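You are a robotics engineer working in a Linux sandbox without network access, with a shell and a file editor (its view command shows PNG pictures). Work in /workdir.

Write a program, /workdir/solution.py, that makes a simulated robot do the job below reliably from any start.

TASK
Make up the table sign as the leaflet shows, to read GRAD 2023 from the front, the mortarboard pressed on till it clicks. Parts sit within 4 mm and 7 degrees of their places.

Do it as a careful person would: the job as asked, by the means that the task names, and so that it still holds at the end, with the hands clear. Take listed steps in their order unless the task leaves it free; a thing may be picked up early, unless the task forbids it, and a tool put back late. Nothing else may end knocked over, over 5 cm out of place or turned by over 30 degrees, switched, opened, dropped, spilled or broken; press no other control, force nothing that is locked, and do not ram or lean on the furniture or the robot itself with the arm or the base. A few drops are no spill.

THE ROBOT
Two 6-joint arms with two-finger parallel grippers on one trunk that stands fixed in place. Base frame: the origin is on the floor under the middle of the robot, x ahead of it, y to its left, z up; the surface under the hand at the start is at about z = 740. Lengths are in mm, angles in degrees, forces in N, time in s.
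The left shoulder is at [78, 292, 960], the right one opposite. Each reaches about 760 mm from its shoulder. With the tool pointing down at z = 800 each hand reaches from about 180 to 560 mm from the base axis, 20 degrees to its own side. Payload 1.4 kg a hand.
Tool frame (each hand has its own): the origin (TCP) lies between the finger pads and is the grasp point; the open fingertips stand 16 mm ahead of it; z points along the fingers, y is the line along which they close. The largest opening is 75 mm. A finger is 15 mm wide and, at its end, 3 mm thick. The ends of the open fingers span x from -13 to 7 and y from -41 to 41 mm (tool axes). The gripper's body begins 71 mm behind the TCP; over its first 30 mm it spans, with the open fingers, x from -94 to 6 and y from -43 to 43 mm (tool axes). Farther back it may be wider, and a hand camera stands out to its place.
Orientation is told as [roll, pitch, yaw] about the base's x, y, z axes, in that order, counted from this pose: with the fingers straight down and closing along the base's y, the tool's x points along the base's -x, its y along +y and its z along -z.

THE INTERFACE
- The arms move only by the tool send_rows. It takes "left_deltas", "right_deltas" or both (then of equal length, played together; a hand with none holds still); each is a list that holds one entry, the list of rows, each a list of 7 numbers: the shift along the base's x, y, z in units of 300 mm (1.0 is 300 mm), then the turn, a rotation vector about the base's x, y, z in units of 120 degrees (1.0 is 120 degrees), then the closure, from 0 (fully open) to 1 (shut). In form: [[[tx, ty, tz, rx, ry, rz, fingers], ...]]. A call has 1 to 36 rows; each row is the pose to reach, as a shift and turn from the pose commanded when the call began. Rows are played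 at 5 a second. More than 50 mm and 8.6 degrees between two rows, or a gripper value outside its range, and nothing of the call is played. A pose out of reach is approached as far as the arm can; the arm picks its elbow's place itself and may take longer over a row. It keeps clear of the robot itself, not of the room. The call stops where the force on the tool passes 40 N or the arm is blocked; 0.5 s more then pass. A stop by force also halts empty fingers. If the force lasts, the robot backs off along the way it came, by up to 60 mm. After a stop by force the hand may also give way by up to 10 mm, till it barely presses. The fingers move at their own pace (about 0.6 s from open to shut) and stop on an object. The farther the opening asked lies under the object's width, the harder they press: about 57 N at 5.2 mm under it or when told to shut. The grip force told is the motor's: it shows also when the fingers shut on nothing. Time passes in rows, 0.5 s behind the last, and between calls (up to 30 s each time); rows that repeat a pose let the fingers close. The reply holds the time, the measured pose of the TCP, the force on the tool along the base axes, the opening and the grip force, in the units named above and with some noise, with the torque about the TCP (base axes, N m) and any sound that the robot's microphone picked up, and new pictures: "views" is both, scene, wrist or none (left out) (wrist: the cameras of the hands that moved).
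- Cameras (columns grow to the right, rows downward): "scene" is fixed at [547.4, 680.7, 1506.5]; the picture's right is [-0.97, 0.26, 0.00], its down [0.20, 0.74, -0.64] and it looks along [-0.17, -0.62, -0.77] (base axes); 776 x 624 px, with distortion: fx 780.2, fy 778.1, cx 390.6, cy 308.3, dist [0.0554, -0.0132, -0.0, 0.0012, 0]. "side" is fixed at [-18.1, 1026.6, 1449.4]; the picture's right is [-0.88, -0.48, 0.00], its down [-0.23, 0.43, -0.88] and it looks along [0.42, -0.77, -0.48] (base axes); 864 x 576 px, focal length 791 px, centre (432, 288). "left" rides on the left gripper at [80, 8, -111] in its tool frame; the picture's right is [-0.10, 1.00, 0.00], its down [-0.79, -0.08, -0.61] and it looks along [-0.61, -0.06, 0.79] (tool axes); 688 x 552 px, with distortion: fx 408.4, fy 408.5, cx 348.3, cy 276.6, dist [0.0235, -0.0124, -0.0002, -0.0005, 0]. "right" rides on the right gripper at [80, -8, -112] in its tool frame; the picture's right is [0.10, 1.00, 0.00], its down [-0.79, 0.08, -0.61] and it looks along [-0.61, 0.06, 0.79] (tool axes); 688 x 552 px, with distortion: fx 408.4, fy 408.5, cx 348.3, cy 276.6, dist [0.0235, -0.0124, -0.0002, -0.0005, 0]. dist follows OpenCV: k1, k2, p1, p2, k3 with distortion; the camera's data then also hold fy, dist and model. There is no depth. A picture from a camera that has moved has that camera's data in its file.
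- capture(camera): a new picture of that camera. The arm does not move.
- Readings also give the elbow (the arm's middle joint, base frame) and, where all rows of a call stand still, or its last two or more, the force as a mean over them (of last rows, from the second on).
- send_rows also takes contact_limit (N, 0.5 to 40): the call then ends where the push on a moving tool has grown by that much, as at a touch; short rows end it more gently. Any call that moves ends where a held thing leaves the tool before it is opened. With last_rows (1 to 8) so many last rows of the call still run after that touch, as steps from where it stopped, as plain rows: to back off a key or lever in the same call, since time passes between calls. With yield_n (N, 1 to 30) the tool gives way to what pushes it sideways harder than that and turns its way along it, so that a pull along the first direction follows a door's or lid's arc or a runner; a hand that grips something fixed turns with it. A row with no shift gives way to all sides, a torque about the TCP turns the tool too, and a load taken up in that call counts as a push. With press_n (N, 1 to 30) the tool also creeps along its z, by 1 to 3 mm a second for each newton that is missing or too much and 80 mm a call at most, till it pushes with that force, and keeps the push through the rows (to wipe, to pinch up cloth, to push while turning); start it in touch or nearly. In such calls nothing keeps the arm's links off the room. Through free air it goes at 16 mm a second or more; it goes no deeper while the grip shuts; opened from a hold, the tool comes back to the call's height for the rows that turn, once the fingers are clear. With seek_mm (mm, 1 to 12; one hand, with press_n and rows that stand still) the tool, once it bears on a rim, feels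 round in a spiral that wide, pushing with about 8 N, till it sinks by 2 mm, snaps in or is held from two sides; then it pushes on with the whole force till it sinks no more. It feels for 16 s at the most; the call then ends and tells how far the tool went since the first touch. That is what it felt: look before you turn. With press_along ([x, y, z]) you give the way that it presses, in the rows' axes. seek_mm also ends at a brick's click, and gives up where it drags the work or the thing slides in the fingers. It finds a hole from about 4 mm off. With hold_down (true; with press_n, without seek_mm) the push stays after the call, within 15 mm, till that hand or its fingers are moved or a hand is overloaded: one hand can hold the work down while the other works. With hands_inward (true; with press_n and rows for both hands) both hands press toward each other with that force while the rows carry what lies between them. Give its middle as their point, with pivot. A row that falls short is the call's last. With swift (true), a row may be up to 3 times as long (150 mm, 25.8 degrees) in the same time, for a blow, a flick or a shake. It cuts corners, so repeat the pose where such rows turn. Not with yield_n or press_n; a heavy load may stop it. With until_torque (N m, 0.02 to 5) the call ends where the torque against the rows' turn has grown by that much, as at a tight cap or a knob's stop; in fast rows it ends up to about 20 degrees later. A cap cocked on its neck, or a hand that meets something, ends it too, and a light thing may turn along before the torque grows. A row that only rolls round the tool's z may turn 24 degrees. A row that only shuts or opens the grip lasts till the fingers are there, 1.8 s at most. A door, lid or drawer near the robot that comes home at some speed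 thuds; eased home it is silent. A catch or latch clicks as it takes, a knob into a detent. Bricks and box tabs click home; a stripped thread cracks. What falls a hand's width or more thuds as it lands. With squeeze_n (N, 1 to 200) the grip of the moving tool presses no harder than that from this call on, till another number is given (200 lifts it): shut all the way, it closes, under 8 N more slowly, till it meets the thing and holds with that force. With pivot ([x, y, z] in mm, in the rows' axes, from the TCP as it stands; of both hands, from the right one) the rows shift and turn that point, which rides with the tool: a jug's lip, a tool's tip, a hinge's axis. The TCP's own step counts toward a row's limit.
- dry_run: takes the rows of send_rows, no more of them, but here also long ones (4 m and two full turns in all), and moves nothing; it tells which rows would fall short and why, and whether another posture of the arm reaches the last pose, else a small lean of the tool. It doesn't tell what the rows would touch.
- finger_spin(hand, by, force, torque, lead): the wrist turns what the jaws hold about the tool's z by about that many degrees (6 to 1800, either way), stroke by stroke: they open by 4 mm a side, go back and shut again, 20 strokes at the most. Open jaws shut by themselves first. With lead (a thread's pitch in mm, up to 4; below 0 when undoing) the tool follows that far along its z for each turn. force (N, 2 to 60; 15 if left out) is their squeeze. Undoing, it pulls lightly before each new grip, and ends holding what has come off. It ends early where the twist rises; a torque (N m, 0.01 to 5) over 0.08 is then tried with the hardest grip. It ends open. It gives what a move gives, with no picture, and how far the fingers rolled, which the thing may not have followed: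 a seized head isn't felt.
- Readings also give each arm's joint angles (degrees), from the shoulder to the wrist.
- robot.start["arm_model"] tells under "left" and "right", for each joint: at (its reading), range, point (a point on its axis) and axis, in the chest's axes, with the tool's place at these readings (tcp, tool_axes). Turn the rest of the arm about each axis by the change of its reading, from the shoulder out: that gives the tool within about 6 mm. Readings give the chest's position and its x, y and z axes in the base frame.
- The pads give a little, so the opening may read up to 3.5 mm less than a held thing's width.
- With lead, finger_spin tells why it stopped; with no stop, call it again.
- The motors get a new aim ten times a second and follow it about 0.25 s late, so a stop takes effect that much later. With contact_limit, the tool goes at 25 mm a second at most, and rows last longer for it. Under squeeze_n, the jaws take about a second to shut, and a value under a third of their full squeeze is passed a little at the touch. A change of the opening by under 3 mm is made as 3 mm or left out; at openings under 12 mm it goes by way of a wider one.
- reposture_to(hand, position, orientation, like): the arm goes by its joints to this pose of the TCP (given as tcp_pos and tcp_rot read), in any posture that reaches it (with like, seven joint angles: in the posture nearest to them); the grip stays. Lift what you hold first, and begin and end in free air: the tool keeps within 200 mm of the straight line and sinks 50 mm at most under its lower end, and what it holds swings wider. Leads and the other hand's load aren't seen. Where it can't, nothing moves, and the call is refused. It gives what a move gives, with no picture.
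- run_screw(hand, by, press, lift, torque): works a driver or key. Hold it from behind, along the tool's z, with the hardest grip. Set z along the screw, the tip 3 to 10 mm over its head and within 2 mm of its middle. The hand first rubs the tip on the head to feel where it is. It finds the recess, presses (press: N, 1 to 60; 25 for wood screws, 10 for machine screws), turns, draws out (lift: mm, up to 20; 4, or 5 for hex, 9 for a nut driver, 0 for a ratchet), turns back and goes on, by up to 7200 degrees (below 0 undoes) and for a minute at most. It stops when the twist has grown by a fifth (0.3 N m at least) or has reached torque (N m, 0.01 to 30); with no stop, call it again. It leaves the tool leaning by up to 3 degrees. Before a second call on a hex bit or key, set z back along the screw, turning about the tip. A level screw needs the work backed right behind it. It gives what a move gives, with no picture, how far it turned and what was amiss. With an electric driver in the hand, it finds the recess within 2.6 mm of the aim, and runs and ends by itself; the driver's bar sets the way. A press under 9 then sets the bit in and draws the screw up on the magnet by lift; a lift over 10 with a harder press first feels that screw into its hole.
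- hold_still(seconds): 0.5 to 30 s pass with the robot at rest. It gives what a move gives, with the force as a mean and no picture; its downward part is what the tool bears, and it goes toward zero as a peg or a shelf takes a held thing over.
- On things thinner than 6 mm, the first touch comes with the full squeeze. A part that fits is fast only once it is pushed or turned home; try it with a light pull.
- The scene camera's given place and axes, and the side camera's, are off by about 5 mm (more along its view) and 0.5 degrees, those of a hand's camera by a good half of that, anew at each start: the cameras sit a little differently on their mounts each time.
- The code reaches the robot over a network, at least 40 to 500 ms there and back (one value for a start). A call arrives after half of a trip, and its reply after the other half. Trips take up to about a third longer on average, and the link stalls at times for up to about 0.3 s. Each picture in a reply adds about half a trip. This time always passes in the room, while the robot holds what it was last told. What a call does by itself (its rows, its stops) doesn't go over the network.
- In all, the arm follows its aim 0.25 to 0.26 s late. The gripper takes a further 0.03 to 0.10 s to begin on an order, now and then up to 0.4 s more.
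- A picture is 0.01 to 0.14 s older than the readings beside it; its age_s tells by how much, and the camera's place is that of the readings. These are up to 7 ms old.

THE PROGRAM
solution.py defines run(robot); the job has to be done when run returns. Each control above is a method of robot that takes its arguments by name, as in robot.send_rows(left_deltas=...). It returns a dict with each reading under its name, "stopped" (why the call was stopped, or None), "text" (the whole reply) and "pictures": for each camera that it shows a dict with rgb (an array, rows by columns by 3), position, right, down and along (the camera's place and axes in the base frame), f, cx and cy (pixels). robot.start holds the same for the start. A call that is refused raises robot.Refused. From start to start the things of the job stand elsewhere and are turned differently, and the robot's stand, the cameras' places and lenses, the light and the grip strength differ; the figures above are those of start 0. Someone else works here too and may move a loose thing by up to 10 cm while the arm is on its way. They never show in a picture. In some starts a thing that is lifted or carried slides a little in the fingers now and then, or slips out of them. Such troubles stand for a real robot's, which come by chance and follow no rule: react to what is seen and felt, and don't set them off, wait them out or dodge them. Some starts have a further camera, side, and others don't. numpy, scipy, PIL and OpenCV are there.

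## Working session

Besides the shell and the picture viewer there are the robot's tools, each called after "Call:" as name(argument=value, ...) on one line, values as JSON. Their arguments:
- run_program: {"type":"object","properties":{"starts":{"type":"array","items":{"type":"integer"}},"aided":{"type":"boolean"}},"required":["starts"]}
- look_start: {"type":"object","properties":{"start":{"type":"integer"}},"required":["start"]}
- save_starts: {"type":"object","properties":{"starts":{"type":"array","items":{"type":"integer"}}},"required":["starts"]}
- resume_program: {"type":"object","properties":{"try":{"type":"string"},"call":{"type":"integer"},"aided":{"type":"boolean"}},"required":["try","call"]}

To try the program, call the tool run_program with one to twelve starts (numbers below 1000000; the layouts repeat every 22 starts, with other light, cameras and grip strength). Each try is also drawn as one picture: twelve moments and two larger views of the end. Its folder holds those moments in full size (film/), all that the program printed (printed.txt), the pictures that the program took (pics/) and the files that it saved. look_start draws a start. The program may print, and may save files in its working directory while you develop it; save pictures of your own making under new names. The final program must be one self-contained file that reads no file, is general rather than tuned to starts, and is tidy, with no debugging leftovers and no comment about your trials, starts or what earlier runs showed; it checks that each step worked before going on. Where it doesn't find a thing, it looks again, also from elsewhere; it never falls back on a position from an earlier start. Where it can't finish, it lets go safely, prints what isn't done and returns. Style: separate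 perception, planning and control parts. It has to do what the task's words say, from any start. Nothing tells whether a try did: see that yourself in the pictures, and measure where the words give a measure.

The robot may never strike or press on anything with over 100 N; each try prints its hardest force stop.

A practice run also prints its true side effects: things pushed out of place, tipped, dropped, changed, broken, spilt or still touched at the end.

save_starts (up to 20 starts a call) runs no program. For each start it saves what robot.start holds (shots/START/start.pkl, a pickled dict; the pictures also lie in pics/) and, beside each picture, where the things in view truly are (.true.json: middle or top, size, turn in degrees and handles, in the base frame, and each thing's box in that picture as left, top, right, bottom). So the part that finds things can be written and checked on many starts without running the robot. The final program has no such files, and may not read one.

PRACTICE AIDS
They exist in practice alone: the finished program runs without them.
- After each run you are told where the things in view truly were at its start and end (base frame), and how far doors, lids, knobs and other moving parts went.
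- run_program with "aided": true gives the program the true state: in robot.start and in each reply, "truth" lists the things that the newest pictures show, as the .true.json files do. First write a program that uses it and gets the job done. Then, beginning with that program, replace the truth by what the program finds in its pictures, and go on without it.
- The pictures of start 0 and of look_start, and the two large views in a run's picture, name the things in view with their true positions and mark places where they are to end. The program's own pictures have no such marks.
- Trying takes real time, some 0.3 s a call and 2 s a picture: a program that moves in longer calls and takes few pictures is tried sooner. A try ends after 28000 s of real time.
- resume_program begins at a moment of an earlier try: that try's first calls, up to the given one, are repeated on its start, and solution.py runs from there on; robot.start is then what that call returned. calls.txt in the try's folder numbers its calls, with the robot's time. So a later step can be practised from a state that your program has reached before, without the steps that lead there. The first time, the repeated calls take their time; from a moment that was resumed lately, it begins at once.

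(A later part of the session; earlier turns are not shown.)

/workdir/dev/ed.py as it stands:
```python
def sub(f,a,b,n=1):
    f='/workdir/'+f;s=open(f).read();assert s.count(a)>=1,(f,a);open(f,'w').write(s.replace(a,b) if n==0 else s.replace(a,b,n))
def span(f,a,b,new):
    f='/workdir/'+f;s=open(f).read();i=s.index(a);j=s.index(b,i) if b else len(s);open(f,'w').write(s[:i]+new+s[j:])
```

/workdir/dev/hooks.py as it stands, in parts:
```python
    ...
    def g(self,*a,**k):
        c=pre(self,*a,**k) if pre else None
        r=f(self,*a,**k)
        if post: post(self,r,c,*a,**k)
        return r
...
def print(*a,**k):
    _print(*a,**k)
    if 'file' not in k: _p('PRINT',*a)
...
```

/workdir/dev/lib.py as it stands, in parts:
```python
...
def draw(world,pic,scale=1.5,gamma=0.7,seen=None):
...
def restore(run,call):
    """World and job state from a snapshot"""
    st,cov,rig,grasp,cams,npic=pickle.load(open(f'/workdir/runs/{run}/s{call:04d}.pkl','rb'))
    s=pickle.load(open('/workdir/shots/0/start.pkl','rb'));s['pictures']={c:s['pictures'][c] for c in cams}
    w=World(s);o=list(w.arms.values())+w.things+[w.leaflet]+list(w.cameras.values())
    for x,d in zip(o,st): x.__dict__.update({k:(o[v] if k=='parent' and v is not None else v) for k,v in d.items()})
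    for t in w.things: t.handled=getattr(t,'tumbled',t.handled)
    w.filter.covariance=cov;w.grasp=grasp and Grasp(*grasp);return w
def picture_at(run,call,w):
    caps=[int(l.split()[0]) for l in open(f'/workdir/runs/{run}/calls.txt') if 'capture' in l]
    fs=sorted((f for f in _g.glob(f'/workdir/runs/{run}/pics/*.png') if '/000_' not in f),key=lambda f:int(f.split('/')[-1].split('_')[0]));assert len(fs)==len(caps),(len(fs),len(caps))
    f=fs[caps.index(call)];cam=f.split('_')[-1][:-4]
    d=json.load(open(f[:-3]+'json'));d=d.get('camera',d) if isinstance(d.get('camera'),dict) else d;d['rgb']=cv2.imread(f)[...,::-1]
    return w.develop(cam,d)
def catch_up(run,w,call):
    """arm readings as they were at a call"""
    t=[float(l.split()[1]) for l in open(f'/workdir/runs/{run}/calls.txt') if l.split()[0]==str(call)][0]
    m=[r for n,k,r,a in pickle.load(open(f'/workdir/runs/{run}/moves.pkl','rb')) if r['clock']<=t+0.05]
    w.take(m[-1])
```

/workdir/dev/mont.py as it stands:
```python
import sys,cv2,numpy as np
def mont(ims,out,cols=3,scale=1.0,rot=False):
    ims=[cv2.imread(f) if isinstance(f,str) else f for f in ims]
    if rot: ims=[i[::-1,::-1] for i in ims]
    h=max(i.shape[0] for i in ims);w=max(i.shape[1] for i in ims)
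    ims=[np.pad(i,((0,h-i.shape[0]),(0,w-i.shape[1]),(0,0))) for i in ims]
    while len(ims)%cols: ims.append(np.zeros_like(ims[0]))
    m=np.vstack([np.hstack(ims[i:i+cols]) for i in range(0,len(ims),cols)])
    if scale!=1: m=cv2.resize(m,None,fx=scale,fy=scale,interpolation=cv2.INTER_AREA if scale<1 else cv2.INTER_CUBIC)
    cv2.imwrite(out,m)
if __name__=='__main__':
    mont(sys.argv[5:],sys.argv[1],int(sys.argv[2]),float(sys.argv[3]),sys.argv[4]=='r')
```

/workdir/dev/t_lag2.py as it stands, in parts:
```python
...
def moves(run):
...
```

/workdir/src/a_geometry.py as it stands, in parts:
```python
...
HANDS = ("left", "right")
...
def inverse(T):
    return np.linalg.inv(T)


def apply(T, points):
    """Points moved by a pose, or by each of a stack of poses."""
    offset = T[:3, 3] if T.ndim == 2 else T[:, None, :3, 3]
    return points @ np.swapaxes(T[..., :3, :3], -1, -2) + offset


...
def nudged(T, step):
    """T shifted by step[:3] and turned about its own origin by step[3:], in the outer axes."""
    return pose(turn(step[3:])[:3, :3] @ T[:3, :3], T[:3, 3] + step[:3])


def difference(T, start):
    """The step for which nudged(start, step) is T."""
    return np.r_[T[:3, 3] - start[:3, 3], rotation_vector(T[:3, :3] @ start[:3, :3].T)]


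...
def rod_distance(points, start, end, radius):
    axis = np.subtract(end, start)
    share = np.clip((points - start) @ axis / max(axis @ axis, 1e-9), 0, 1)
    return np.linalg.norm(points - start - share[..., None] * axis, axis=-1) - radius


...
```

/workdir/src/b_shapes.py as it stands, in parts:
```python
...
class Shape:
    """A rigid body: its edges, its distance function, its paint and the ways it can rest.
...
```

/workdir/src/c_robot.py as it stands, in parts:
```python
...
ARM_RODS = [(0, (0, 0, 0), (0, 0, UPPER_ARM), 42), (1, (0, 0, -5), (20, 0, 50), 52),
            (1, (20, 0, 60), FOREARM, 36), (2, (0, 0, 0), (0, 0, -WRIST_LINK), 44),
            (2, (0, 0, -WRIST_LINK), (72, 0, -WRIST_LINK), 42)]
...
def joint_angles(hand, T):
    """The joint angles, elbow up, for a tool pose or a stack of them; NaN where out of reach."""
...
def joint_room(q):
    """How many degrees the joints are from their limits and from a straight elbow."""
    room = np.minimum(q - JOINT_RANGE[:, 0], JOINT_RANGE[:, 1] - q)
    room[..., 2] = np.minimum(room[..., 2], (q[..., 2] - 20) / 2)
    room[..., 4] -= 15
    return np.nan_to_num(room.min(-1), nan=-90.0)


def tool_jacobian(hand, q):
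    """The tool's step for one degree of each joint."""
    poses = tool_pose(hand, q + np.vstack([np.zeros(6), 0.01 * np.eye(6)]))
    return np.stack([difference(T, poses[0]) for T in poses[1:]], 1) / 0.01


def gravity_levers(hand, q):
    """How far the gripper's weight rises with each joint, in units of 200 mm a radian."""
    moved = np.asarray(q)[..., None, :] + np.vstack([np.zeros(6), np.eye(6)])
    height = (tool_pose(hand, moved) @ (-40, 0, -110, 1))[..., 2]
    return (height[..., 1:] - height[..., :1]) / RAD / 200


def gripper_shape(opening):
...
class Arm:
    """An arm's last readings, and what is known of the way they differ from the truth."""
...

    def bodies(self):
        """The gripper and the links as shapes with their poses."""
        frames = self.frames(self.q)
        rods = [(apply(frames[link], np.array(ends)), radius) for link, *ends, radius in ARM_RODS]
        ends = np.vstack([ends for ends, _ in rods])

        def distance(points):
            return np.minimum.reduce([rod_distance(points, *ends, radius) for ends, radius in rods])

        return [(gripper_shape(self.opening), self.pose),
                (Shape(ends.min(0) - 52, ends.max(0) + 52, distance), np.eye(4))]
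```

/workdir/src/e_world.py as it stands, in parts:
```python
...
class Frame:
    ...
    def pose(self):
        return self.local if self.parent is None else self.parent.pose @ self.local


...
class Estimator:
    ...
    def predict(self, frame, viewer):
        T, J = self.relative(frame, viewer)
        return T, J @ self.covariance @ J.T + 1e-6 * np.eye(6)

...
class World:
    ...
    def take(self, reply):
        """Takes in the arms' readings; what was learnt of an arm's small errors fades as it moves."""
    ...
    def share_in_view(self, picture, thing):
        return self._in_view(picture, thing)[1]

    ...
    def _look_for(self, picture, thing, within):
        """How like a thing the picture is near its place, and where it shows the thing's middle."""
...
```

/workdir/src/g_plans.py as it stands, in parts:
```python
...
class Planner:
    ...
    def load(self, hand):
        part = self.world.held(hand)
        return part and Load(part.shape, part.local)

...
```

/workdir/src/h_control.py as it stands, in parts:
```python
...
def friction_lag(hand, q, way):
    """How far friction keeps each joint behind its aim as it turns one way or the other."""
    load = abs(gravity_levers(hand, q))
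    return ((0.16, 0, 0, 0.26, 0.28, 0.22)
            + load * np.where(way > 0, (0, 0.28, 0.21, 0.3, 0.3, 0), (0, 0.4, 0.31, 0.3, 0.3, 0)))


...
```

View /tmp/m.jpg

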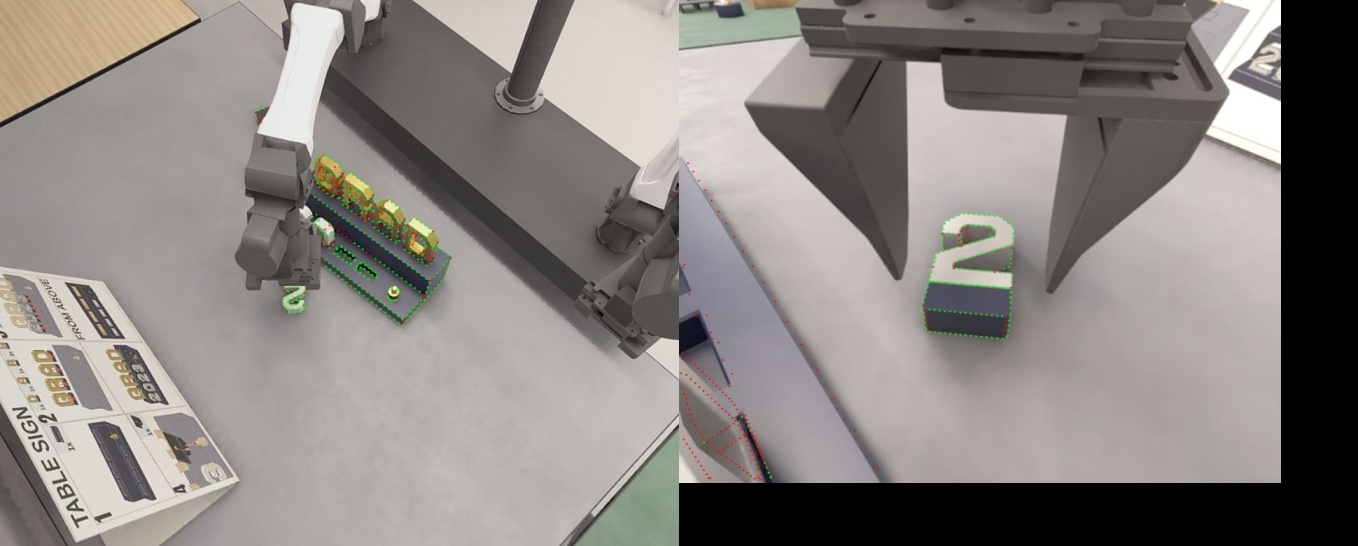

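```bash
cd /workdir && cat > dev/t_lag.py <<'E'
exec(open('/workdir/dev/lib.py').read())
import glob
def samples(R):
    M=pickle.load(open(f'{R}/moves.pkl','rb'));out=[]
    arms={h:Arm(h) for h in HANDS}
    for (n0,k0,r0,a0),(n,k,r,a),(n2,k2,r2,a2) in zip(M,M[1:],M[2:]):
        if n!='send_rows' or r['stopped']: continue
        h='left' if 'left_deltas' in k else 'right';arm=arms[h]
        arm.take(r0);q0=arm.q;arm.take(r);q=arm.q
        aim=joint_angles(h,a2[h]);aim0=joint_angles(h,a[h])
        rows=np.array(k[h+'_deltas'][0])
        if len(rows)<5 or not np.allclose(rows[-1],rows[-2]): continue
        poses=[nudged(a[h],np.r_[x[:3]*300,x[3:6]*120]) for x in rows[-6:]]
        qs=joint_angles(h,np.array(poses));way=np.sign(qs[-1]-qs[0])
        mono=(np.diff(qs,axis=0)*way>-1e-6).all(0)
        for j in range(6):
            if mono[j] and abs(qs[-1,j]-qs[0,j])>0.5 and abs(q[j]-q0[j])>1:
                out.append((h=='left',j,way[j],(aim[j]-q[j])*way[j],friction_lag(h,q,way)[j],gravity_levers(h,q)[j],q[j],r['clock']))
    return np.array(out)
if __name__=='__main__':
  for R in sorted(glob.glob('runs/017*')):
    S=samples(R);msg=R[-7:]
    for h in (0,1):
        for j in range(5):
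            msg+=' |' if j==0 else ' '
            for d in (1,-1):
                s=S[(S[:,0]==h)&(S[:,1]==j)&(S[:,2]==d)]
                msg+=(f'{np.median(s[:,3]/s[:,4]):.1f}' if len(s) else ' - ')+('/' if d==1 else '')
    print(msg)
  S=samples('runs/017_start63');s=S[(S[:,0]==0)&(S[:,1]==2)&(S[:,2]==1)];print(s[:,3:].T.round(1))
E
python3 dev/t_lag.py
```

```text
start52 |1.5/1.0 1.2/1.0 0.6/1.2 0.8/1.0 0.9/1.3 |1.5/1.5 1.1/1.2 1.4/1.1 1.1/1.5 0.7/1.0
start54 |1.2/1.0 1.3/0.9 0.3/1.6 1.1/1.1 1.1/1.5 |1.4/0.9 1.2/0.8 0.1/1.6 1.3/0.8 1.0/1.7
start55 |0.9/1.4 1.1/1.0 1.4/0.9 0.9/1.2 1.2/1.3 |0.8/2.9 0.5/1.3 2.0/0.6 0.9/1.6 0.2/2.0
start56 |1.5/1.4 1.2/1.0 1.4/1.0 1.0/1.2 1.0/1.5 |1.7/1.2 1.2/1.1 0.9/1.3 1.1/0.9 1.0/1.3
start57 |1.1/1.1 1.0/1.0 0.9/0.9 1.4/1.2 1.1/1.0 |0.6/1.8 1.1/0.9 1.3/0.7 0.5/0.8 1.2/1.2
start58 |1.5/1.2 1.3/1.0 0.9/1.2 0.9/1.1 0.8/1.2 |1.4/1.5 1.0/1.2 1.7/0.9 0.6/1.1 1.1/1.5
start59 |1.2/1.0 1.2/1.0 1.3/1.5 1.2/1.1 1.0/1.4 |1.4/2.1 1.1/1.0 1.1/1.3 1.1/1.2 0.9/1.9
start60 |0.9/1.3 1.1/1.1 1.2/1.1 0.7/1.2 1.0/1.8 |1.6/1.8 1.4/1.0 1.0/1.4 0.6/0.7 1.2/1.7
start61 |1.5/0.7 1.1/1.1 1.4/1.1 0.8/1.4 1.1/1.4 |1.2/1.6 1.0/1.0 1.5/1.2 0.9/1.4 0.8/1.1
start62 |1.2/1.8 1.0/0.9 0.9/1.0 1.2/0.8 1.0/1.2 |0.9/1.1 1.0/0.8 1.3/1.0 0.9/1.1 0.9/0.9
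start63 |1.8/1.1 0.6/1.5 1.9/0.3 1.1/1.3 1.6/0.5 |0.9/1.5 1.2/1.1 1.0/0.9 0.6/0.9 0.7/1.4
start64 |1.9/1.7 1.1/1.0 1.6/1.0 0.9/1.3 1.3/1.4 |1.1/1.1 1.1/1.0 1.0/0.8 1.1/0.7 1.0/1.1
[[  -0.2    0.2    0.8    0.     0.8    0.3    0.5    0.5    0.1    0.7    0.2    0.5    0.5    0.8    0.9    0.5    0.5    0.3    1.2    0.3    0.3    0.2    0.2    0.2    0.9    0.8    0.1    0.4    0.3   -0.4    0.2
     0.3    0.6    0.8    0.6    0.8    1.     0.8    1.1    1.1    2.5    0.     0.4    0.9    0.7    1.3    1.     0.5    0.8    0.2    1.     1.5    1.    -0.1]
 [   0.2    0.2    0.2    0.1    0.3    0.3    0.3    0.3    0.1    0.1    0.3    0.3    0.3    0.3    0.3    0.3    0.3    0.3    0.4    0.3    0.3    0.1    0.1    0.1    0.3    0.3    0.3    0.3    0.3    0.3    0.2
     0.3    0.2    0.2    0.3    0.2    0.2    0.4    0.3    0.3    0.3    0.3    0.3    0.4    0.3    0.2    0.2    0.2    0.4    0.3    0.3    0.2    0.2    0.3]
 [  -1.    -1.    -0.9   -0.7   -1.3   -1.3   -1.5   -1.3   -0.6   -0.6   -1.4   -1.4   -1.3   -1.5   -1.4   -1.3   -1.3   -1.4   -1.7   -1.3   -1.6   -0.6   -0.6   -0.6   -1.5   -1.5   -1.4   -1.3   -1.6   -1.2   -1.2
    -1.3   -1.    -0.9   -1.3   -1.2   -1.1   -1.8   -1.3   -1.3   -1.3   -1.3   -1.3   -1.7   -1.3   -1.2   -1.1   -0.9   -1.7   -1.3   -1.4   -0.9   -0.8   -1.4]
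 [  95.2   95.6  138.5  143.7   99.5   92.9  101.9  122.7  110.8  115.   108.8  106.2  108.5   66.2   83.6   87.5   99.7   69.7   77.8  100.3  122.6  117.4  121.4  126.2   76.3   82.1   84.7   99.9   94.2   93.9   96.
    99.9  143.4  146.3  100.   109.3   98.1   81.6   74.5   99.2   52.   100.6   53.9   69.8   99.9  107.4  121.1  124.2   68.5  100.4  110.8  140.8  144.3   53.7]
 [  63.    68.7   79.2   81.6  136.4  147.6  184.9  204.7  277.   281.   310.8  330.2  334.6  362.9  372.4  374.7  383.3  395.5  430.7  439.   451.4  507.3  510.3  513.1  539.2  547.9  555.5  572.8  606.7  632.6  640.1
   682.2  722.3  725.5  771.5  780.5  819.8  842.1  849.3  862.   874.2  884.7  896.7  942.2  950.5  963.9  993.8  997.1 1039.9 1048.4 1063.2 1089.9 1093.  1122.3]]
```

```bash
cd /workdir && cat > dev/t_lag2.py <<'E'
exec(open('/workdir/dev/lib.py').read())
import glob
def samples(R):
    M=pickle.load(open(f'{R}/moves.pkl','rb'));out=[]
    arms={h:Arm(h) for h in HANDS}
    for (n0,k0,r0,a0),(n,k,r,a),(n2,k2,r2,a2) in zip(M,M[1:],M[2:]):
        if n!='send_rows' or r['stopped']: continue
        h='left' if 'left_deltas' in k else 'right';arm=arms[h]
        arm.take(r0);q0=arm.q;arm.take(r);q=arm.q
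        aim=joint_angles(h,a2[h])
        rows=np.array(k[h+'_deltas'][0])
        if len(rows)<5 or not np.allclose(rows[-1],rows[-2]): continue
        poses=[nudged(a[h],np.r_[x[:3]*300,x[3:6]*120]) for x in rows[-6:]]
        qs=joint_angles(h,np.array(poses));way=np.sign(qs[-1]-qs[0])
        mono=(np.diff(qs,axis=0)*way>-1e-6).all(0);Ji=np.linalg.inv(tool_jacobian(h,q));lag=friction_lag(h,q,way);g=gravity_levers(h,q)
        for j in range(6):
            if mono[j] and abs(qs[-1,j]-qs[0,j])>0.5 and abs(q[j]-q0[j])>1:
                out.append((h=='left',j,aim[j]-q[j],way[j]*lag[j],g[j],r['clock'],*Ji[j]))
    return np.array(out)
def fit(A,y):
    w=np.ones(len(y))
    for _ in range(5):
        x=np.linalg.lstsq(A*w[:,None],y*w,rcond=None)[0];r=y-A@x;w=1/np.sqrt(1+(r/0.3)**2)
    return x,np.sqrt(np.mean(np.clip(r,-1,1)**2))
for R in sorted(glob.glob('runs/017*')):
    S=samples(R)
    for h in (0,1):
        s=S[S[:,0]==h];E=np.eye(6)[s[:,1].astype(int)];y=s[:,2];L=E*s[:,3:4]
        if len(s)<60: continue
        r0=np.sqrt(np.mean(np.clip(y-s[:,3]*1.1,-1,1)**2))
        a=fit(L,y);b=fit(np.c_[L,E],y);c=fit(np.c_[L,s[:,6:]],y);d=fit(np.c_[L,E*s[:,4:5]],y)
        print(R[-2:],h,len(s),f'{r0:.2f} scale {a[1]:.2f} joint {b[1]:.2f} cart {c[1]:.2f} grav {d[1]:.2f}',c[0][:6].round(1),c[0][6:].round(1))
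E
python3 dev/t_lag2.py
```

```text
52 0 374 0.30 scale 0.29 joint 0.29 cart 0.28 grav 0.29 [1.3 1.1 1.  0.8 1.1 1. ] [ 0.7  0.5  0.3  0.1 -0.1  0. ]
52 1 380 0.24 scale 0.24 joint 0.23 cart 0.22 grav 0.23 [1.5 1.1 1.1 1.1 1.  0.9] [ 0.1  0.   0.2 -0.1 -0.1  0. ]
54 0 344 0.30 scale 0.29 joint 0.27 cart 0.26 grav 0.27 [1.1 1.  1.1 1.2 1.2 1.5] [ 0.6  0.6 -0.   0.1 -0.   0. ]
54 1 324 0.34 scale 0.34 joint 0.32 cart 0.32 grav 0.33 [1.3 1.  1.  1.1 1.3 1.3] [ 0.8 -0.4  0.7 -0.1 -0.1  0. ]
55 0 440 0.28 scale 0.28 joint 0.27 cart 0.27 grav 0.28 [1.1 1.1 1.1 1.1 1.2 1.5] [-0.1 -0.4 -0.3 -0.   0.  -0. ]
55 1 445 0.36 scale 0.36 joint 0.29 cart 0.29 grav 0.31 [1.4 1.  1.2 1.1 1.2 1.3] [-0.   0.3  1.2 -0.1 -0.2 -0.1]
56 0 190 0.25 scale 0.25 joint 0.25 cart 0.25 grav 0.25 [1.3 1.1 1.1 1.  1.3 1.1] [-0.2  0.4 -0.2  0.1  0.   0. ]
56 1 199 0.25 scale 0.24 joint 0.24 cart 0.24 grav 0.24 [1.5 1.2 1.2 1.  1.2 1.6] [ 0.2 -0.1  0.3 -0.  -0.  -0. ]
57 0 406 0.29 scale 0.28 joint 0.28 cart 0.28 grav 0.28 [1.1 1.1 0.9 1.2 1.1 1.2] [-0.   0.   0.4 -0.  -0.   0.1]
57 1 310 0.24 scale 0.23 joint 0.22 cart 0.22 grav 0.22 [1.  1.  1.  0.9 1.3 1.5] [-0.1  0.7 -0.5  0.   0.  -0. ]
58 0 376 0.24 scale 0.24 joint 0.23 cart 0.24 grav 0.23 [1.5 1.1 1.1 1.  1.  1.3] [ 0.3  0.2 -0.1  0.  -0.   0. ]
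58 1 313 0.26 scale 0.26 joint 0.25 cart 0.25 grav 0.25 [1.3 1.1 1.2 0.8 1.3 1.3] [-0.2  0.1  0.1 -0.1 -0.   0. ]
59 0 436 0.30 scale 0.29 joint 0.29 cart 0.29 grav 0.29 [1.2 1.1 1.3 1.2 1.3 1.4] [ 0.4  0.1  0.2  0.  -0.1  0. ]
59 1 412 0.24 scale 0.23 joint 0.23 cart 0.23 grav 0.23 [1.8 1.1 1.2 1.2 1.4 1. ] [ 0.2  0.1 -0.  -0.   0.  -0. ]
60 0 387 0.27 scale 0.27 joint 0.26 cart 0.26 grav 0.26 [1.1 1.1 1.1 1.  1.5 1.3] [ 0.3 -0.1  0.2  0.  -0.1  0.1]
60 1 324 0.28 scale 0.27 joint 0.26 cart 0.25 grav 0.26 [1.6 1.1 1.2 0.7 1.5 1.4] [ 0.2 -0.1 -0.6 -0.1  0.1 -0. ]
61 0 332 0.28 scale 0.28 joint 0.28 cart 0.28 grav 0.28 [1.  1.1 1.3 1.1 1.2 1. ] [-0.1  0.2 -0.1  0.  -0.  -0. ]
61 1 350 0.33 scale 0.33 joint 0.33 cart 0.33 grav 0.33 [1.3 1.1 1.2 1.2 1.  0.6] [ 0.3  0.1  0.2 -0.1 -0.1 -0. ]
62 0 613 0.19 scale 0.18 joint 0.18 cart 0.18 grav 0.18 [1.4 1.  1.  1.  1.2 1.2] [ 0.  -0.2  0.2 -0.  -0.   0. ]
62 1 595 0.16 scale 0.16 joint 0.15 cart 0.15 grav 0.15 [1.  1.  1.1 1.1 0.9 1.2] [ 0.1  0.  -0.2 -0.   0.  -0. ]
63 0 469 0.43 scale 0.43 joint 0.40 cart 0.39 grav 0.40 [1.5 1.1 1.2 1.1 1.1 0.9] [-0.8 -0.1  0.5 -0.  -0.  -0.2]
63 1 381 0.30 scale 0.30 joint 0.29 cart 0.29 grav 0.29 [1.2 1.1 1.  0.7 1.1 1. ] [ 0.2  0.1 -0.1 -0.1  0.   0. ]
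64 0 454 0.20 scale 0.20 joint 0.19 cart 0.19 grav 0.19 [1.7 1.  1.2 1.2 1.3 1.3] [-0.1 -0.  -0.5  0.   0.   0. ]
64 1 430 0.25 scale 0.24 joint 0.24 cart 0.24 grav 0.24 [1.2 1.1 0.9 1.  1.  1.6] [-0.1  0.  -0.2 -0.   0.1 -0. ]
```

```bash
cd /workdir && grep -n '^\[45[0-2] ' runs/016_start47/log.txt | cut -c1-200; cat > dev/t_47.py <<'E'
exec(open('/workdir/dev/t_plan.py').read().split("if __name__")[0])
R='016_start47';w=restore(R,449);catch_up(R,w,450)
pic=picture_at(R,452,w);cv2.imwrite('/tmp/m.jpg',draw(w,pic,1.2)[::-1,::-1])
p=[t for t in w.parts if t.kind=='3'][0]
T,C=w.filter.predict(p,w.cameras['left']);print(np.sqrt(np.diag(C)),w.share_in_view(pic,p),w._look_for(pic,p,45)[:2],w._look_for(pic,p,10)[:2])
print(w.arms['left'].offsets,w.arms['left'].flex,w.arms['left'].base)
import glob
for s in range(40):
    d=json.load(open(glob.glob(f'shots/{s}/pics/*scene.json')[0]));d=d.get('camera',d) if isinstance(d.get('camera'),dict) else d;print(np.round(d['position']).astype(int).tolist(),end='')
E
python3 dev/t_47.py
```

```text
521:[450 777]    travel l [ 3. 74. 28. 81. 80. 88.] err [0.07, 6.17, -9.88, 6.12, 0.3, 0.02] [567.  208.8 804. ]
522:[451 777]    pic 215 scene 3:0.68 ca:0.72 pl:0.84     0.2s
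523:[452 777]    pic 216 left  | MISS ('LOST', ['3'])  3? 0.7s
524:[452 777] PRINT Trouble: the 3 isn't where it was
525:[452 777] SURVEY
[0.8  0.78 0.8  0.2  0.22 0.23] 1.0 (0.6607785224914551, array([ 36.01, -13.96,  -0.5 ])) (0.5805501937866211, array([ 32.01, -13.96,  -0.56]))
[ 0.1   0.5   0.21 -3.45  0.6   1.47] [ 0.   -0.25 -0.07 -0.93 -1.51 -0.  ] [[  1.    -0.    -0.02 444.56]
 [  0.     1.     0.     2.6 ]
 [  0.02  -0.     1.   752.02]
 [  0.     0.     0.     1.  ]]
[547, 681, 1506][501, 608, 1442][844, -426, 1619][-32, -960, 1771][660, -792, 1362][108, -520, 1734][-3, -926, 1879][-308, -1297, 1921][176, -1066, 1581][385, 420, 1660][743, 960, 1796][695, 459, 1643][611, -1309, 1973][377, -684, 1590][610, 686, 1884][822, 418, 1609][-367, 739, 1746][422, -636, 1592][83, 469, 1712][803, 378, 1620][49, -753, 1379][550, 564, 1478][742, -928, 1783][868, -726, 1370][108, -411, 1657][59, 688, 1967][538, -676, 1551][810, -1048, 1697][198, -845, 1528][62, 480, 1708][326, -797, 1397][345, 614, 1669][603, -888, 1924][4, -989, 2190][21, 808, 2261][29, -1281, 1970][860, 755, 1735][162, 922, 1706][-41, 516, 1947][860, 665, 1438]
```

View /tmp/m.jpg

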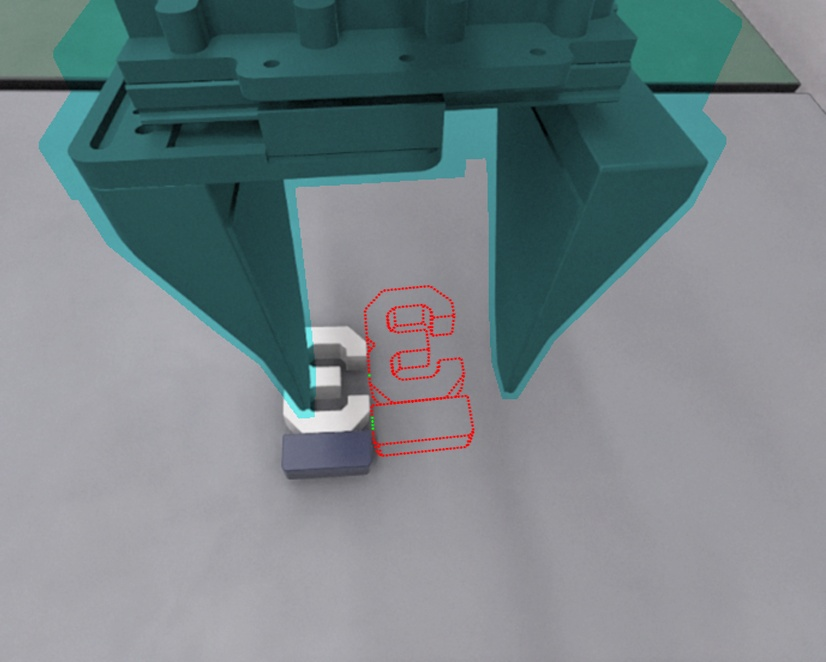

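```bash
cd /workdir && cat > dev/t_cam.py <<'E'
exec(open('/workdir/dev/lib.py').read())
import glob
for R in ['runs/016_start47']+sorted(glob.glob('runs/017*')):
    calls=[l.split() for l in open(f'{R}/calls.txt') if l.split()[0].isdigit()]
    caps=[(int(c[0]),float(c[1])) for c in calls if 'capture' in ' '.join(c)]
    fs=sorted((f for f in glob.glob(f'{R}/pics/*.json') if '/000_' not in f and 'true' not in f),key=lambda f:int(f.split('/')[-1].split('_')[0]))
    M=[r for n,k,r,a in pickle.load(open(f'{R}/moves.pkl','rb'))];mount={};out=[];ds=[]
    for (c,t),f in zip(caps,fs):
        h=f.split('_')[-1][:-5]
        if h not in HANDS: continue
        m=[r for r in M if r['clock']<=t+0.05]
        if not m: continue
        d=json.load(open(f));d=d.get('camera',d) if isinstance(d.get('camera'),dict) else d
        a=Arm(h);a.take(m[-1]);p=apply(inverse(a.read),np.array(d['position']))
        mount.setdefault(h,[]).append((c,p))
    for h in mount:
        med=np.median([p for c,p in mount[h]],0);e=[(c,round(float(np.linalg.norm(p-med)),1)) for c,p in mount[h]]
        out+=[x for x in e if x[1]>0.7];ds+=[x[1] for x in e]
    print(R[-7:],np.percentile(ds,[50,90]),out[:12])
print(d.keys())
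E
python3 dev/t_cam.py; grep -n '^45[0-3] ' runs/016_start47/calls.txt | cut -c1-150
```

```text
start47 [0.6 1.7] [(71, 0.8), (74, 0.8), (76, 0.9), (85, 0.9), (144, 0.8), (185, 1.0), (187, 0.9), (232, 1.0), (242, 1.0), (270, 1.1), (276, 0.9), (284, 1.0)]
start52 [0.5 1.2] [(91, 0.8), (97, 0.9), (259, 0.8), (265, 0.8), (464, 0.8), (55, 0.8), (57, 1.0), (69, 0.9), (86, 1.2), (89, 1.2), (96, 1.1), (102, 1.4)]
start54 [0.6 1.6] [(35, 0.8), (41, 1.1), (44, 1.1), (54, 1.5), (60, 0.9), (70, 0.9), (149, 1.8), (153, 1.6), (159, 1.8), (196, 1.0), (199, 0.9), (208, 1.1)]
start55 [0.8 1.7] [(13, 0.9), (22, 0.9), (118, 1.0), (121, 1.1), (128, 0.9), (211, 1.0), (214, 1.1), (231, 0.9), (247, 0.8), (295, 0.9), (307, 1.1), (310, 1.0)]
start56 [0.4 1.3] [(61, 0.8), (19, 0.8), (25, 0.8), (62, 0.8), (69, 1.1), (104, 1.7), (107, 1.9), (113, 2.0), (139, 0.8), (147, 1.1), (150, 1.3), (159, 0.9)]
start57 [0.6  1.35] [(79, 1.1), (87, 0.8), (144, 0.9), (164, 0.8), (208, 1.0), (292, 0.8), (25, 1.0), (40, 1.5), (44, 1.4), (46, 1.3), (74, 1.2), (77, 1.2)]
start58 [0.7 1.5] [(45, 1.0), (48, 0.9), (55, 1.1), (93, 0.9), (96, 0.9), (122, 0.8), (128, 0.9), (144, 1.1), (148, 1.1), (154, 1.3), (189, 0.9), (192, 0.9)]
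start59 [0.7 1.3] [(11, 0.8), (22, 1.2), (32, 0.9), (38, 0.9), (101, 0.8), (104, 0.8), (180, 1.1), (183, 1.1), (190, 1.0), (216, 0.9), (218, 1.0), (258, 1.5)]
start60 [0.6 1.4] [(57, 1.2), (61, 1.7), (67, 1.6), (106, 0.9), (154, 1.2), (157, 1.2), (163, 1.2), (239, 0.8), (265, 0.8), (274, 0.8), (284, 1.1), (286, 1.0)]
start61 [0.5 1.4] [(25, 0.9), (54, 1.1), (58, 1.0), (65, 1.5), (152, 1.3), (155, 1.5), (162, 1.5), (274, 0.8), (277, 0.8), (283, 0.9), (338, 1.0), (341, 1.2)]
start62 [0.8 1.3] [(11, 1.1), (19, 0.8), (60, 1.1), (70, 0.8), (90, 1.1), (110, 1.5), (124, 0.9), (134, 1.0), (154, 0.9), (164, 0.8), (188, 1.2), (218, 0.9)]
start63 [0.6 1.1] [(241, 0.8), (30, 0.9), (37, 0.8), (65, 0.8), (70, 0.8), (73, 1.2), (75, 0.8), (84, 1.5), (87, 1.2), (95, 1.3), (137, 1.4), (141, 1.4)]
start64 [0.6  1.57] [(7, 0.8), (297, 0.8), (15, 1.5), (45, 1.6), (65, 1.2), (71, 1.0), (73, 1.2), (79, 1.0), (110, 2.0), (130, 1.5), (140, 1.4), (160, 0.9)]
dict_keys(['position', 'right', 'down', 'along', 'f', 'cx', 'cy', 'fy', 'dist', 'model', 'age_s'])
450:450 777.4 s send_rows
451:451 777.5 s capture
452:452 778.0 s capture
453:453 782.9 s send_rows
```

```bash
cd /workdir && cat > dev/t_cam.py <<'E'
exec(open('/workdir/dev/lib.py').read())
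import glob
R='runs/016_start47'
calls=[l.split() for l in open(f'{R}/calls.txt') if l.split()[0].isdigit()]
caps=[(int(c[0]),float(c[1])) for c in calls if 'capture' in ' '.join(c)]
fs=sorted((f for f in glob.glob(f'{R}/pics/*.json') if '/000_' not in f and 'true' not in f),key=lambda f:int(f.split('/')[-1].split('_')[0]))
M=[r for n,k,r,a in pickle.load(open(f'{R}/moves.pkl','rb'))];first=None
for (c,t),f in zip(caps,fs):
    h=f.split('_')[-1][:-5]
    if h!='left': continue
    m=[r for r in M if r['clock']<=t+0.05]
    d=json.load(open(f));d=d.get('camera',d) if isinstance(d.get('camera'),dict) else d
    a=Arm(h);a.take(m[-1]);u,_,vt=np.linalg.svd(np.c_[d['right'],d['down'],d['along']]);L=inverse(a.read)@pose(u@vt,d['position'])
    if first is None: first=L
    if c<110 or c>440: print(c,difference(L,first),a.q.round(),round(t-m[-1]['clock'],1))
print(M[-1].keys())
E
python3 dev/t_cam.py
```

```text
7 [0. 0. 0. 0. 0. 0.] [-20.  -5. 100.  78.  90. -19.] 1.3
11 [-0.21  0.42  0.12  0.04 -0.01  0.02] [ 37.  33. 100.  38. 105.  54.] 0.7
13 [-0.33  0.22 -0.32  0.01  0.04  0.01] [ 38.  38. 102.  32. 106.  55.] 0.2
19 [-0.36  0.5   0.15 -0.   -0.03 -0.05] [ 37.  34.  99.  39. 106.  54.] 0.2
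24 [-0.71  0.35  0.16  0.03  0.01 -0.03] [ 28.  35.  97.  47. 108.  76.] 0.2
42 [-0.11  0.1  -0.22 -0.03  0.01  0.01] [-20.  -6. 100.  78.  90. -20.] 1.3
57 [-0.62  0.   -0.05 -0.16  0.09  0.04] [-26.  36.  81.  80.  46.  84.] 0.2
61 [-0.36  0.16  0.01 -0.15  0.07 -0.  ] [-24.  34.  86.  74.  45.  88.] 0.2
68 [-0.48 -0.05  0.05 -0.07  0.07 -0.04] [-21.  35.  90.  67.  45.  91.] 0.6
71 [-0.5  -0.66 -0.34 -0.07 -0.05 -0.04] [50. 40. 70. 33. 88. -3.] 0.1
74 [-0.5  -0.66 -0.34 -0.06 -0.07 -0.03] [50. 40. 70. 33. 88. -3.] 0.8
76 [-0.28 -0.61 -0.45 -0.08 -0.07 -0.05] [50. 41. 72. 30. 87. -3.] 0.1
85 [-0.46 -0.42 -0.68 -0.03 -0.03 -0.01] [49. 40. 67. 36. 87. -3.] 0.8
90 [ 0.22  0.37 -0.19 -0.05  0.05  0.04] [-20.  -6. 100.  78.  90. -20.] 1.3
109 [-0.44  0.1  -0.13 -0.14  0.02 -0.06] [-48.  38. 112.  72.  50.  83.] 0.2
444 [ 0.18  0.51  0.01  0.05 -0.02  0.03] [-20.  -6. 100.  78.  90. -20.] 13.8
448 [ 0.18  0.51  0.01  0.05 -0.02  0.03] [-20.  -6. 100.  78.  90. -20.] 15.6
452 [-1.22 -1.54  2.6   0.63  0.06  0.11] [ 3. 80. 18. 88. 80. 88.] 0.6
456 [-1.    0.6  -0.69 -0.18 -0.5  -0.04] [-20.  -6. 102.  77.  90. -20.] 1.6
460 [ 2.02 -3.15  5.09  0.66  0.01 -0.31] [  5.  72.  29.  80.  59. -88.] 0.7
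464 [-0.05  0.11  0.06 -0.01 -0.   -0.03] [-20.  -5. 100.  77.  90. -20.] 1.0
468 [ 0.05  0.11  0.05 -0.01  0.01 -0.04] [-20.  -5. 100.  77.  90. -20.] 2.8
472 [ 0.15  0.11  0.04 -0.01  0.02 -0.05] [-20.  -5. 100.  77.  90. -20.] 4.5
dict_keys(['stopped', 'clock', 'left_tcp_pos', 'left_tcp_rot', 'left_force', 'left_mean force', 'left_wrist_torque', 'left_width', 'left_gripper_force', 'left_joint angles', 'left_elbow', 'right_tcp_pos', 'right_tcp_rot', 'right_force', 'right_mean force', 'right_wrist_torque', 'right_width', 'right_gripper_force', 'right_joint angles', 'right_elbow', "left joints allow a turn about the tool's z of", 'chest position', 'chest axes'])
```

```bash
cd /workdir && cat dev/ed.py && cp -r src /tmp/src_017 && cat > /tmp/e1.py <<'E'
exec(open('/workdir/dev/ed.py').read())
# --- robot
sub('c_robot','(q[..., 2] - 20) / 2','(q[..., 2] - 25) / 2')
span('c_robot','    def bodies(self):','np.eye(4))]','''    def bodies(self, q=None):
        """The gripper and the links as shapes with their poses, now or at some joint readings."""
        frames = self.frames(self.q if q is None else q)
        rods = [(apply(frames[link], np.array(ends)), radius) for link, *ends, radius in ARM_RODS]
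        ends = np.vstack([ends for ends, _ in rods])

        def distance(points):
            return np.minimum.reduce([rod_distance(points, *ends, radius) for ends, radius in rods])

        return [(gripper_shape(self.opening), self.pose if q is None else frames[-1]),
                (Shape(ends.min(0) - 52, ends.max(0) + 52, distance), ''')
E
python3 /tmp/e1.py; tail -15 src/c_robot.py
```

```text
def sub(f,a,b,n=1):
    f='/workdir/'+f;s=open(f).read();assert s.count(a)>=1,(f,a);open(f,'w').write(s.replace(a,b) if n==0 else s.replace(a,b,n))
def span(f,a,b,new):
    f='/workdir/'+f;s=open(f).read();i=s.index(a);j=s.index(b,i) if b else len(s);open(f,'w').write(s[:i]+new+s[j:])
        """The true pose of the tool now."""
        true = self.stand @ tool_pose(self.hand, self.q + self.slack(self.q) + self.play)
        return nudged(true @ inverse(tool_pose(self.hand, self.q)) @ self.read, self.wander)

    def bodies(self):
        """The gripper and the links as shapes with their poses."""
        frames = self.frames(self.q)
        rods = [(apply(frames[link], np.array(ends)), radius) for link, *ends, radius in ARM_RODS]
        ends = np.vstack([ends for ends, _ in rods])

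        def distance(points):
            return np.minimum.reduce([rod_distance(points, *ends, radius) for ends, radius in rods])

        return [(gripper_shape(self.opening), self.pose),
                (Shape(ends.min(0) - 52, ends.max(0) + 52, distance), np.eye(4))]Traceback (most recent call last):
  File "/tmp/e1.py", line 3, in <module>
    sub('c_robot','(q[..., 2] - 20) / 2','(q[..., 2] - 25) / 2')
    ~~~^^^^^^^^^^^^^^^^^^^^^^^^^^^^^^^^^^^^^^^^^^^^^^^^^^^^^^^^^
  File "<string>", line 2, in sub
FileNotFoundError: [Errno 2] No such file or directory: '/workdir/c_robot'
```

```bash
cd /workdir; ls; ls src dev; wc -l src/*.py; cat dev/ed.py; cat dev/build.py
```

```text
dev
pics
runs
shots
solution.py
src
start0
dev:
arm.pkl
build.py
ed.py
ex_guard.py
exlib.py
explore.py
find.txt
fit_arm.py
fit_cap.py
fit_glyph.py
fit_grip.py
fit_plinth.py
fitcore.py
guard_rows.pkl
hooks.py
kin.py
lg.sh
lib.py
m.png
m2.png
mont.py
mounts.pkl
reg_arm.py
reg_fr.py
sheet0.png
sheet1.png
sm.py
t1.py
t2.py
t3.py
t4.py
t5.py
t6.py
t7.py
t_47.py
t_63.py
t_64.py
t_cal.py
t_cam.py
t_find.py
t_guard.py
t_guard2.py
t_guard3.py
t_lag.py
t_lag2.py
t_map.py
t_oor.py
t_piv.py
t_plan.py
t_small.py
t_stiff.py
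t_view.py
tab.py
x_ins.py

src:
a_geometry.py
b_shapes.py
c_robot.py
d_vision.py
e_world.py
f_space.py
g_plans.py
h_control.py
i_job.py
   178 src/a_geometry.py
   214 src/b_shapes.py
   195 src/c_robot.py
   293 src/d_vision.py
   522 src/e_world.py
   198 src/f_space.py
   381 src/g_plans.py
   208 src/h_control.py
   326 src/i_job.py
  2515 total
def sub(f,a,b,n=1):
    f='/workdir/'+f;s=open(f).read();assert s.count(a)>=1,(f,a);open(f,'w').write(s.replace(a,b) if n==0 else s.replace(a,b,n))
def span(f,a,b,new):
    f='/workdir/'+f;s=open(f).read();i=s.index(a);j=s.index(b,i) if b else len(s);open(f,'w').write(s[:i]+new+s[j:])
"""build.py [d|x] [snap=RUN:CALL] [exp=FILE] [code lines...]"""
import glob,sys,base64,zlib
s=''.join(open(f).read() for f in sorted(glob.glob('/workdir/src/*.py')))
if len(sys.argv)>1:
    s+=f"\nDRAW={'d' in sys.argv[1]}\nJOBSTEPS='survey close_on move_plinth relocate lay_down hand_over seat insert inspect give_up'.split()\n"
    for a in sys.argv[2:]:
        if a.startswith('snap='):
            r,c=a[5:].split(':');s+=f"SNAP={base64.b64encode(zlib.compress(open(f'/workdir/runs/{r}/s{int(c):04d}.pkl','rb').read()))!r}\nSNAP_CALL={c}\n"
        elif a.startswith('exp='): s+=f"EXPERIMENT={open(a[4:]).read()!r}\n"
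        else: s+=a+'\n'
    s+=open('/workdir/dev/hooks.py').read()
open('/workdir/solution.py','w').write(s);compile(s,'s','exec')
```

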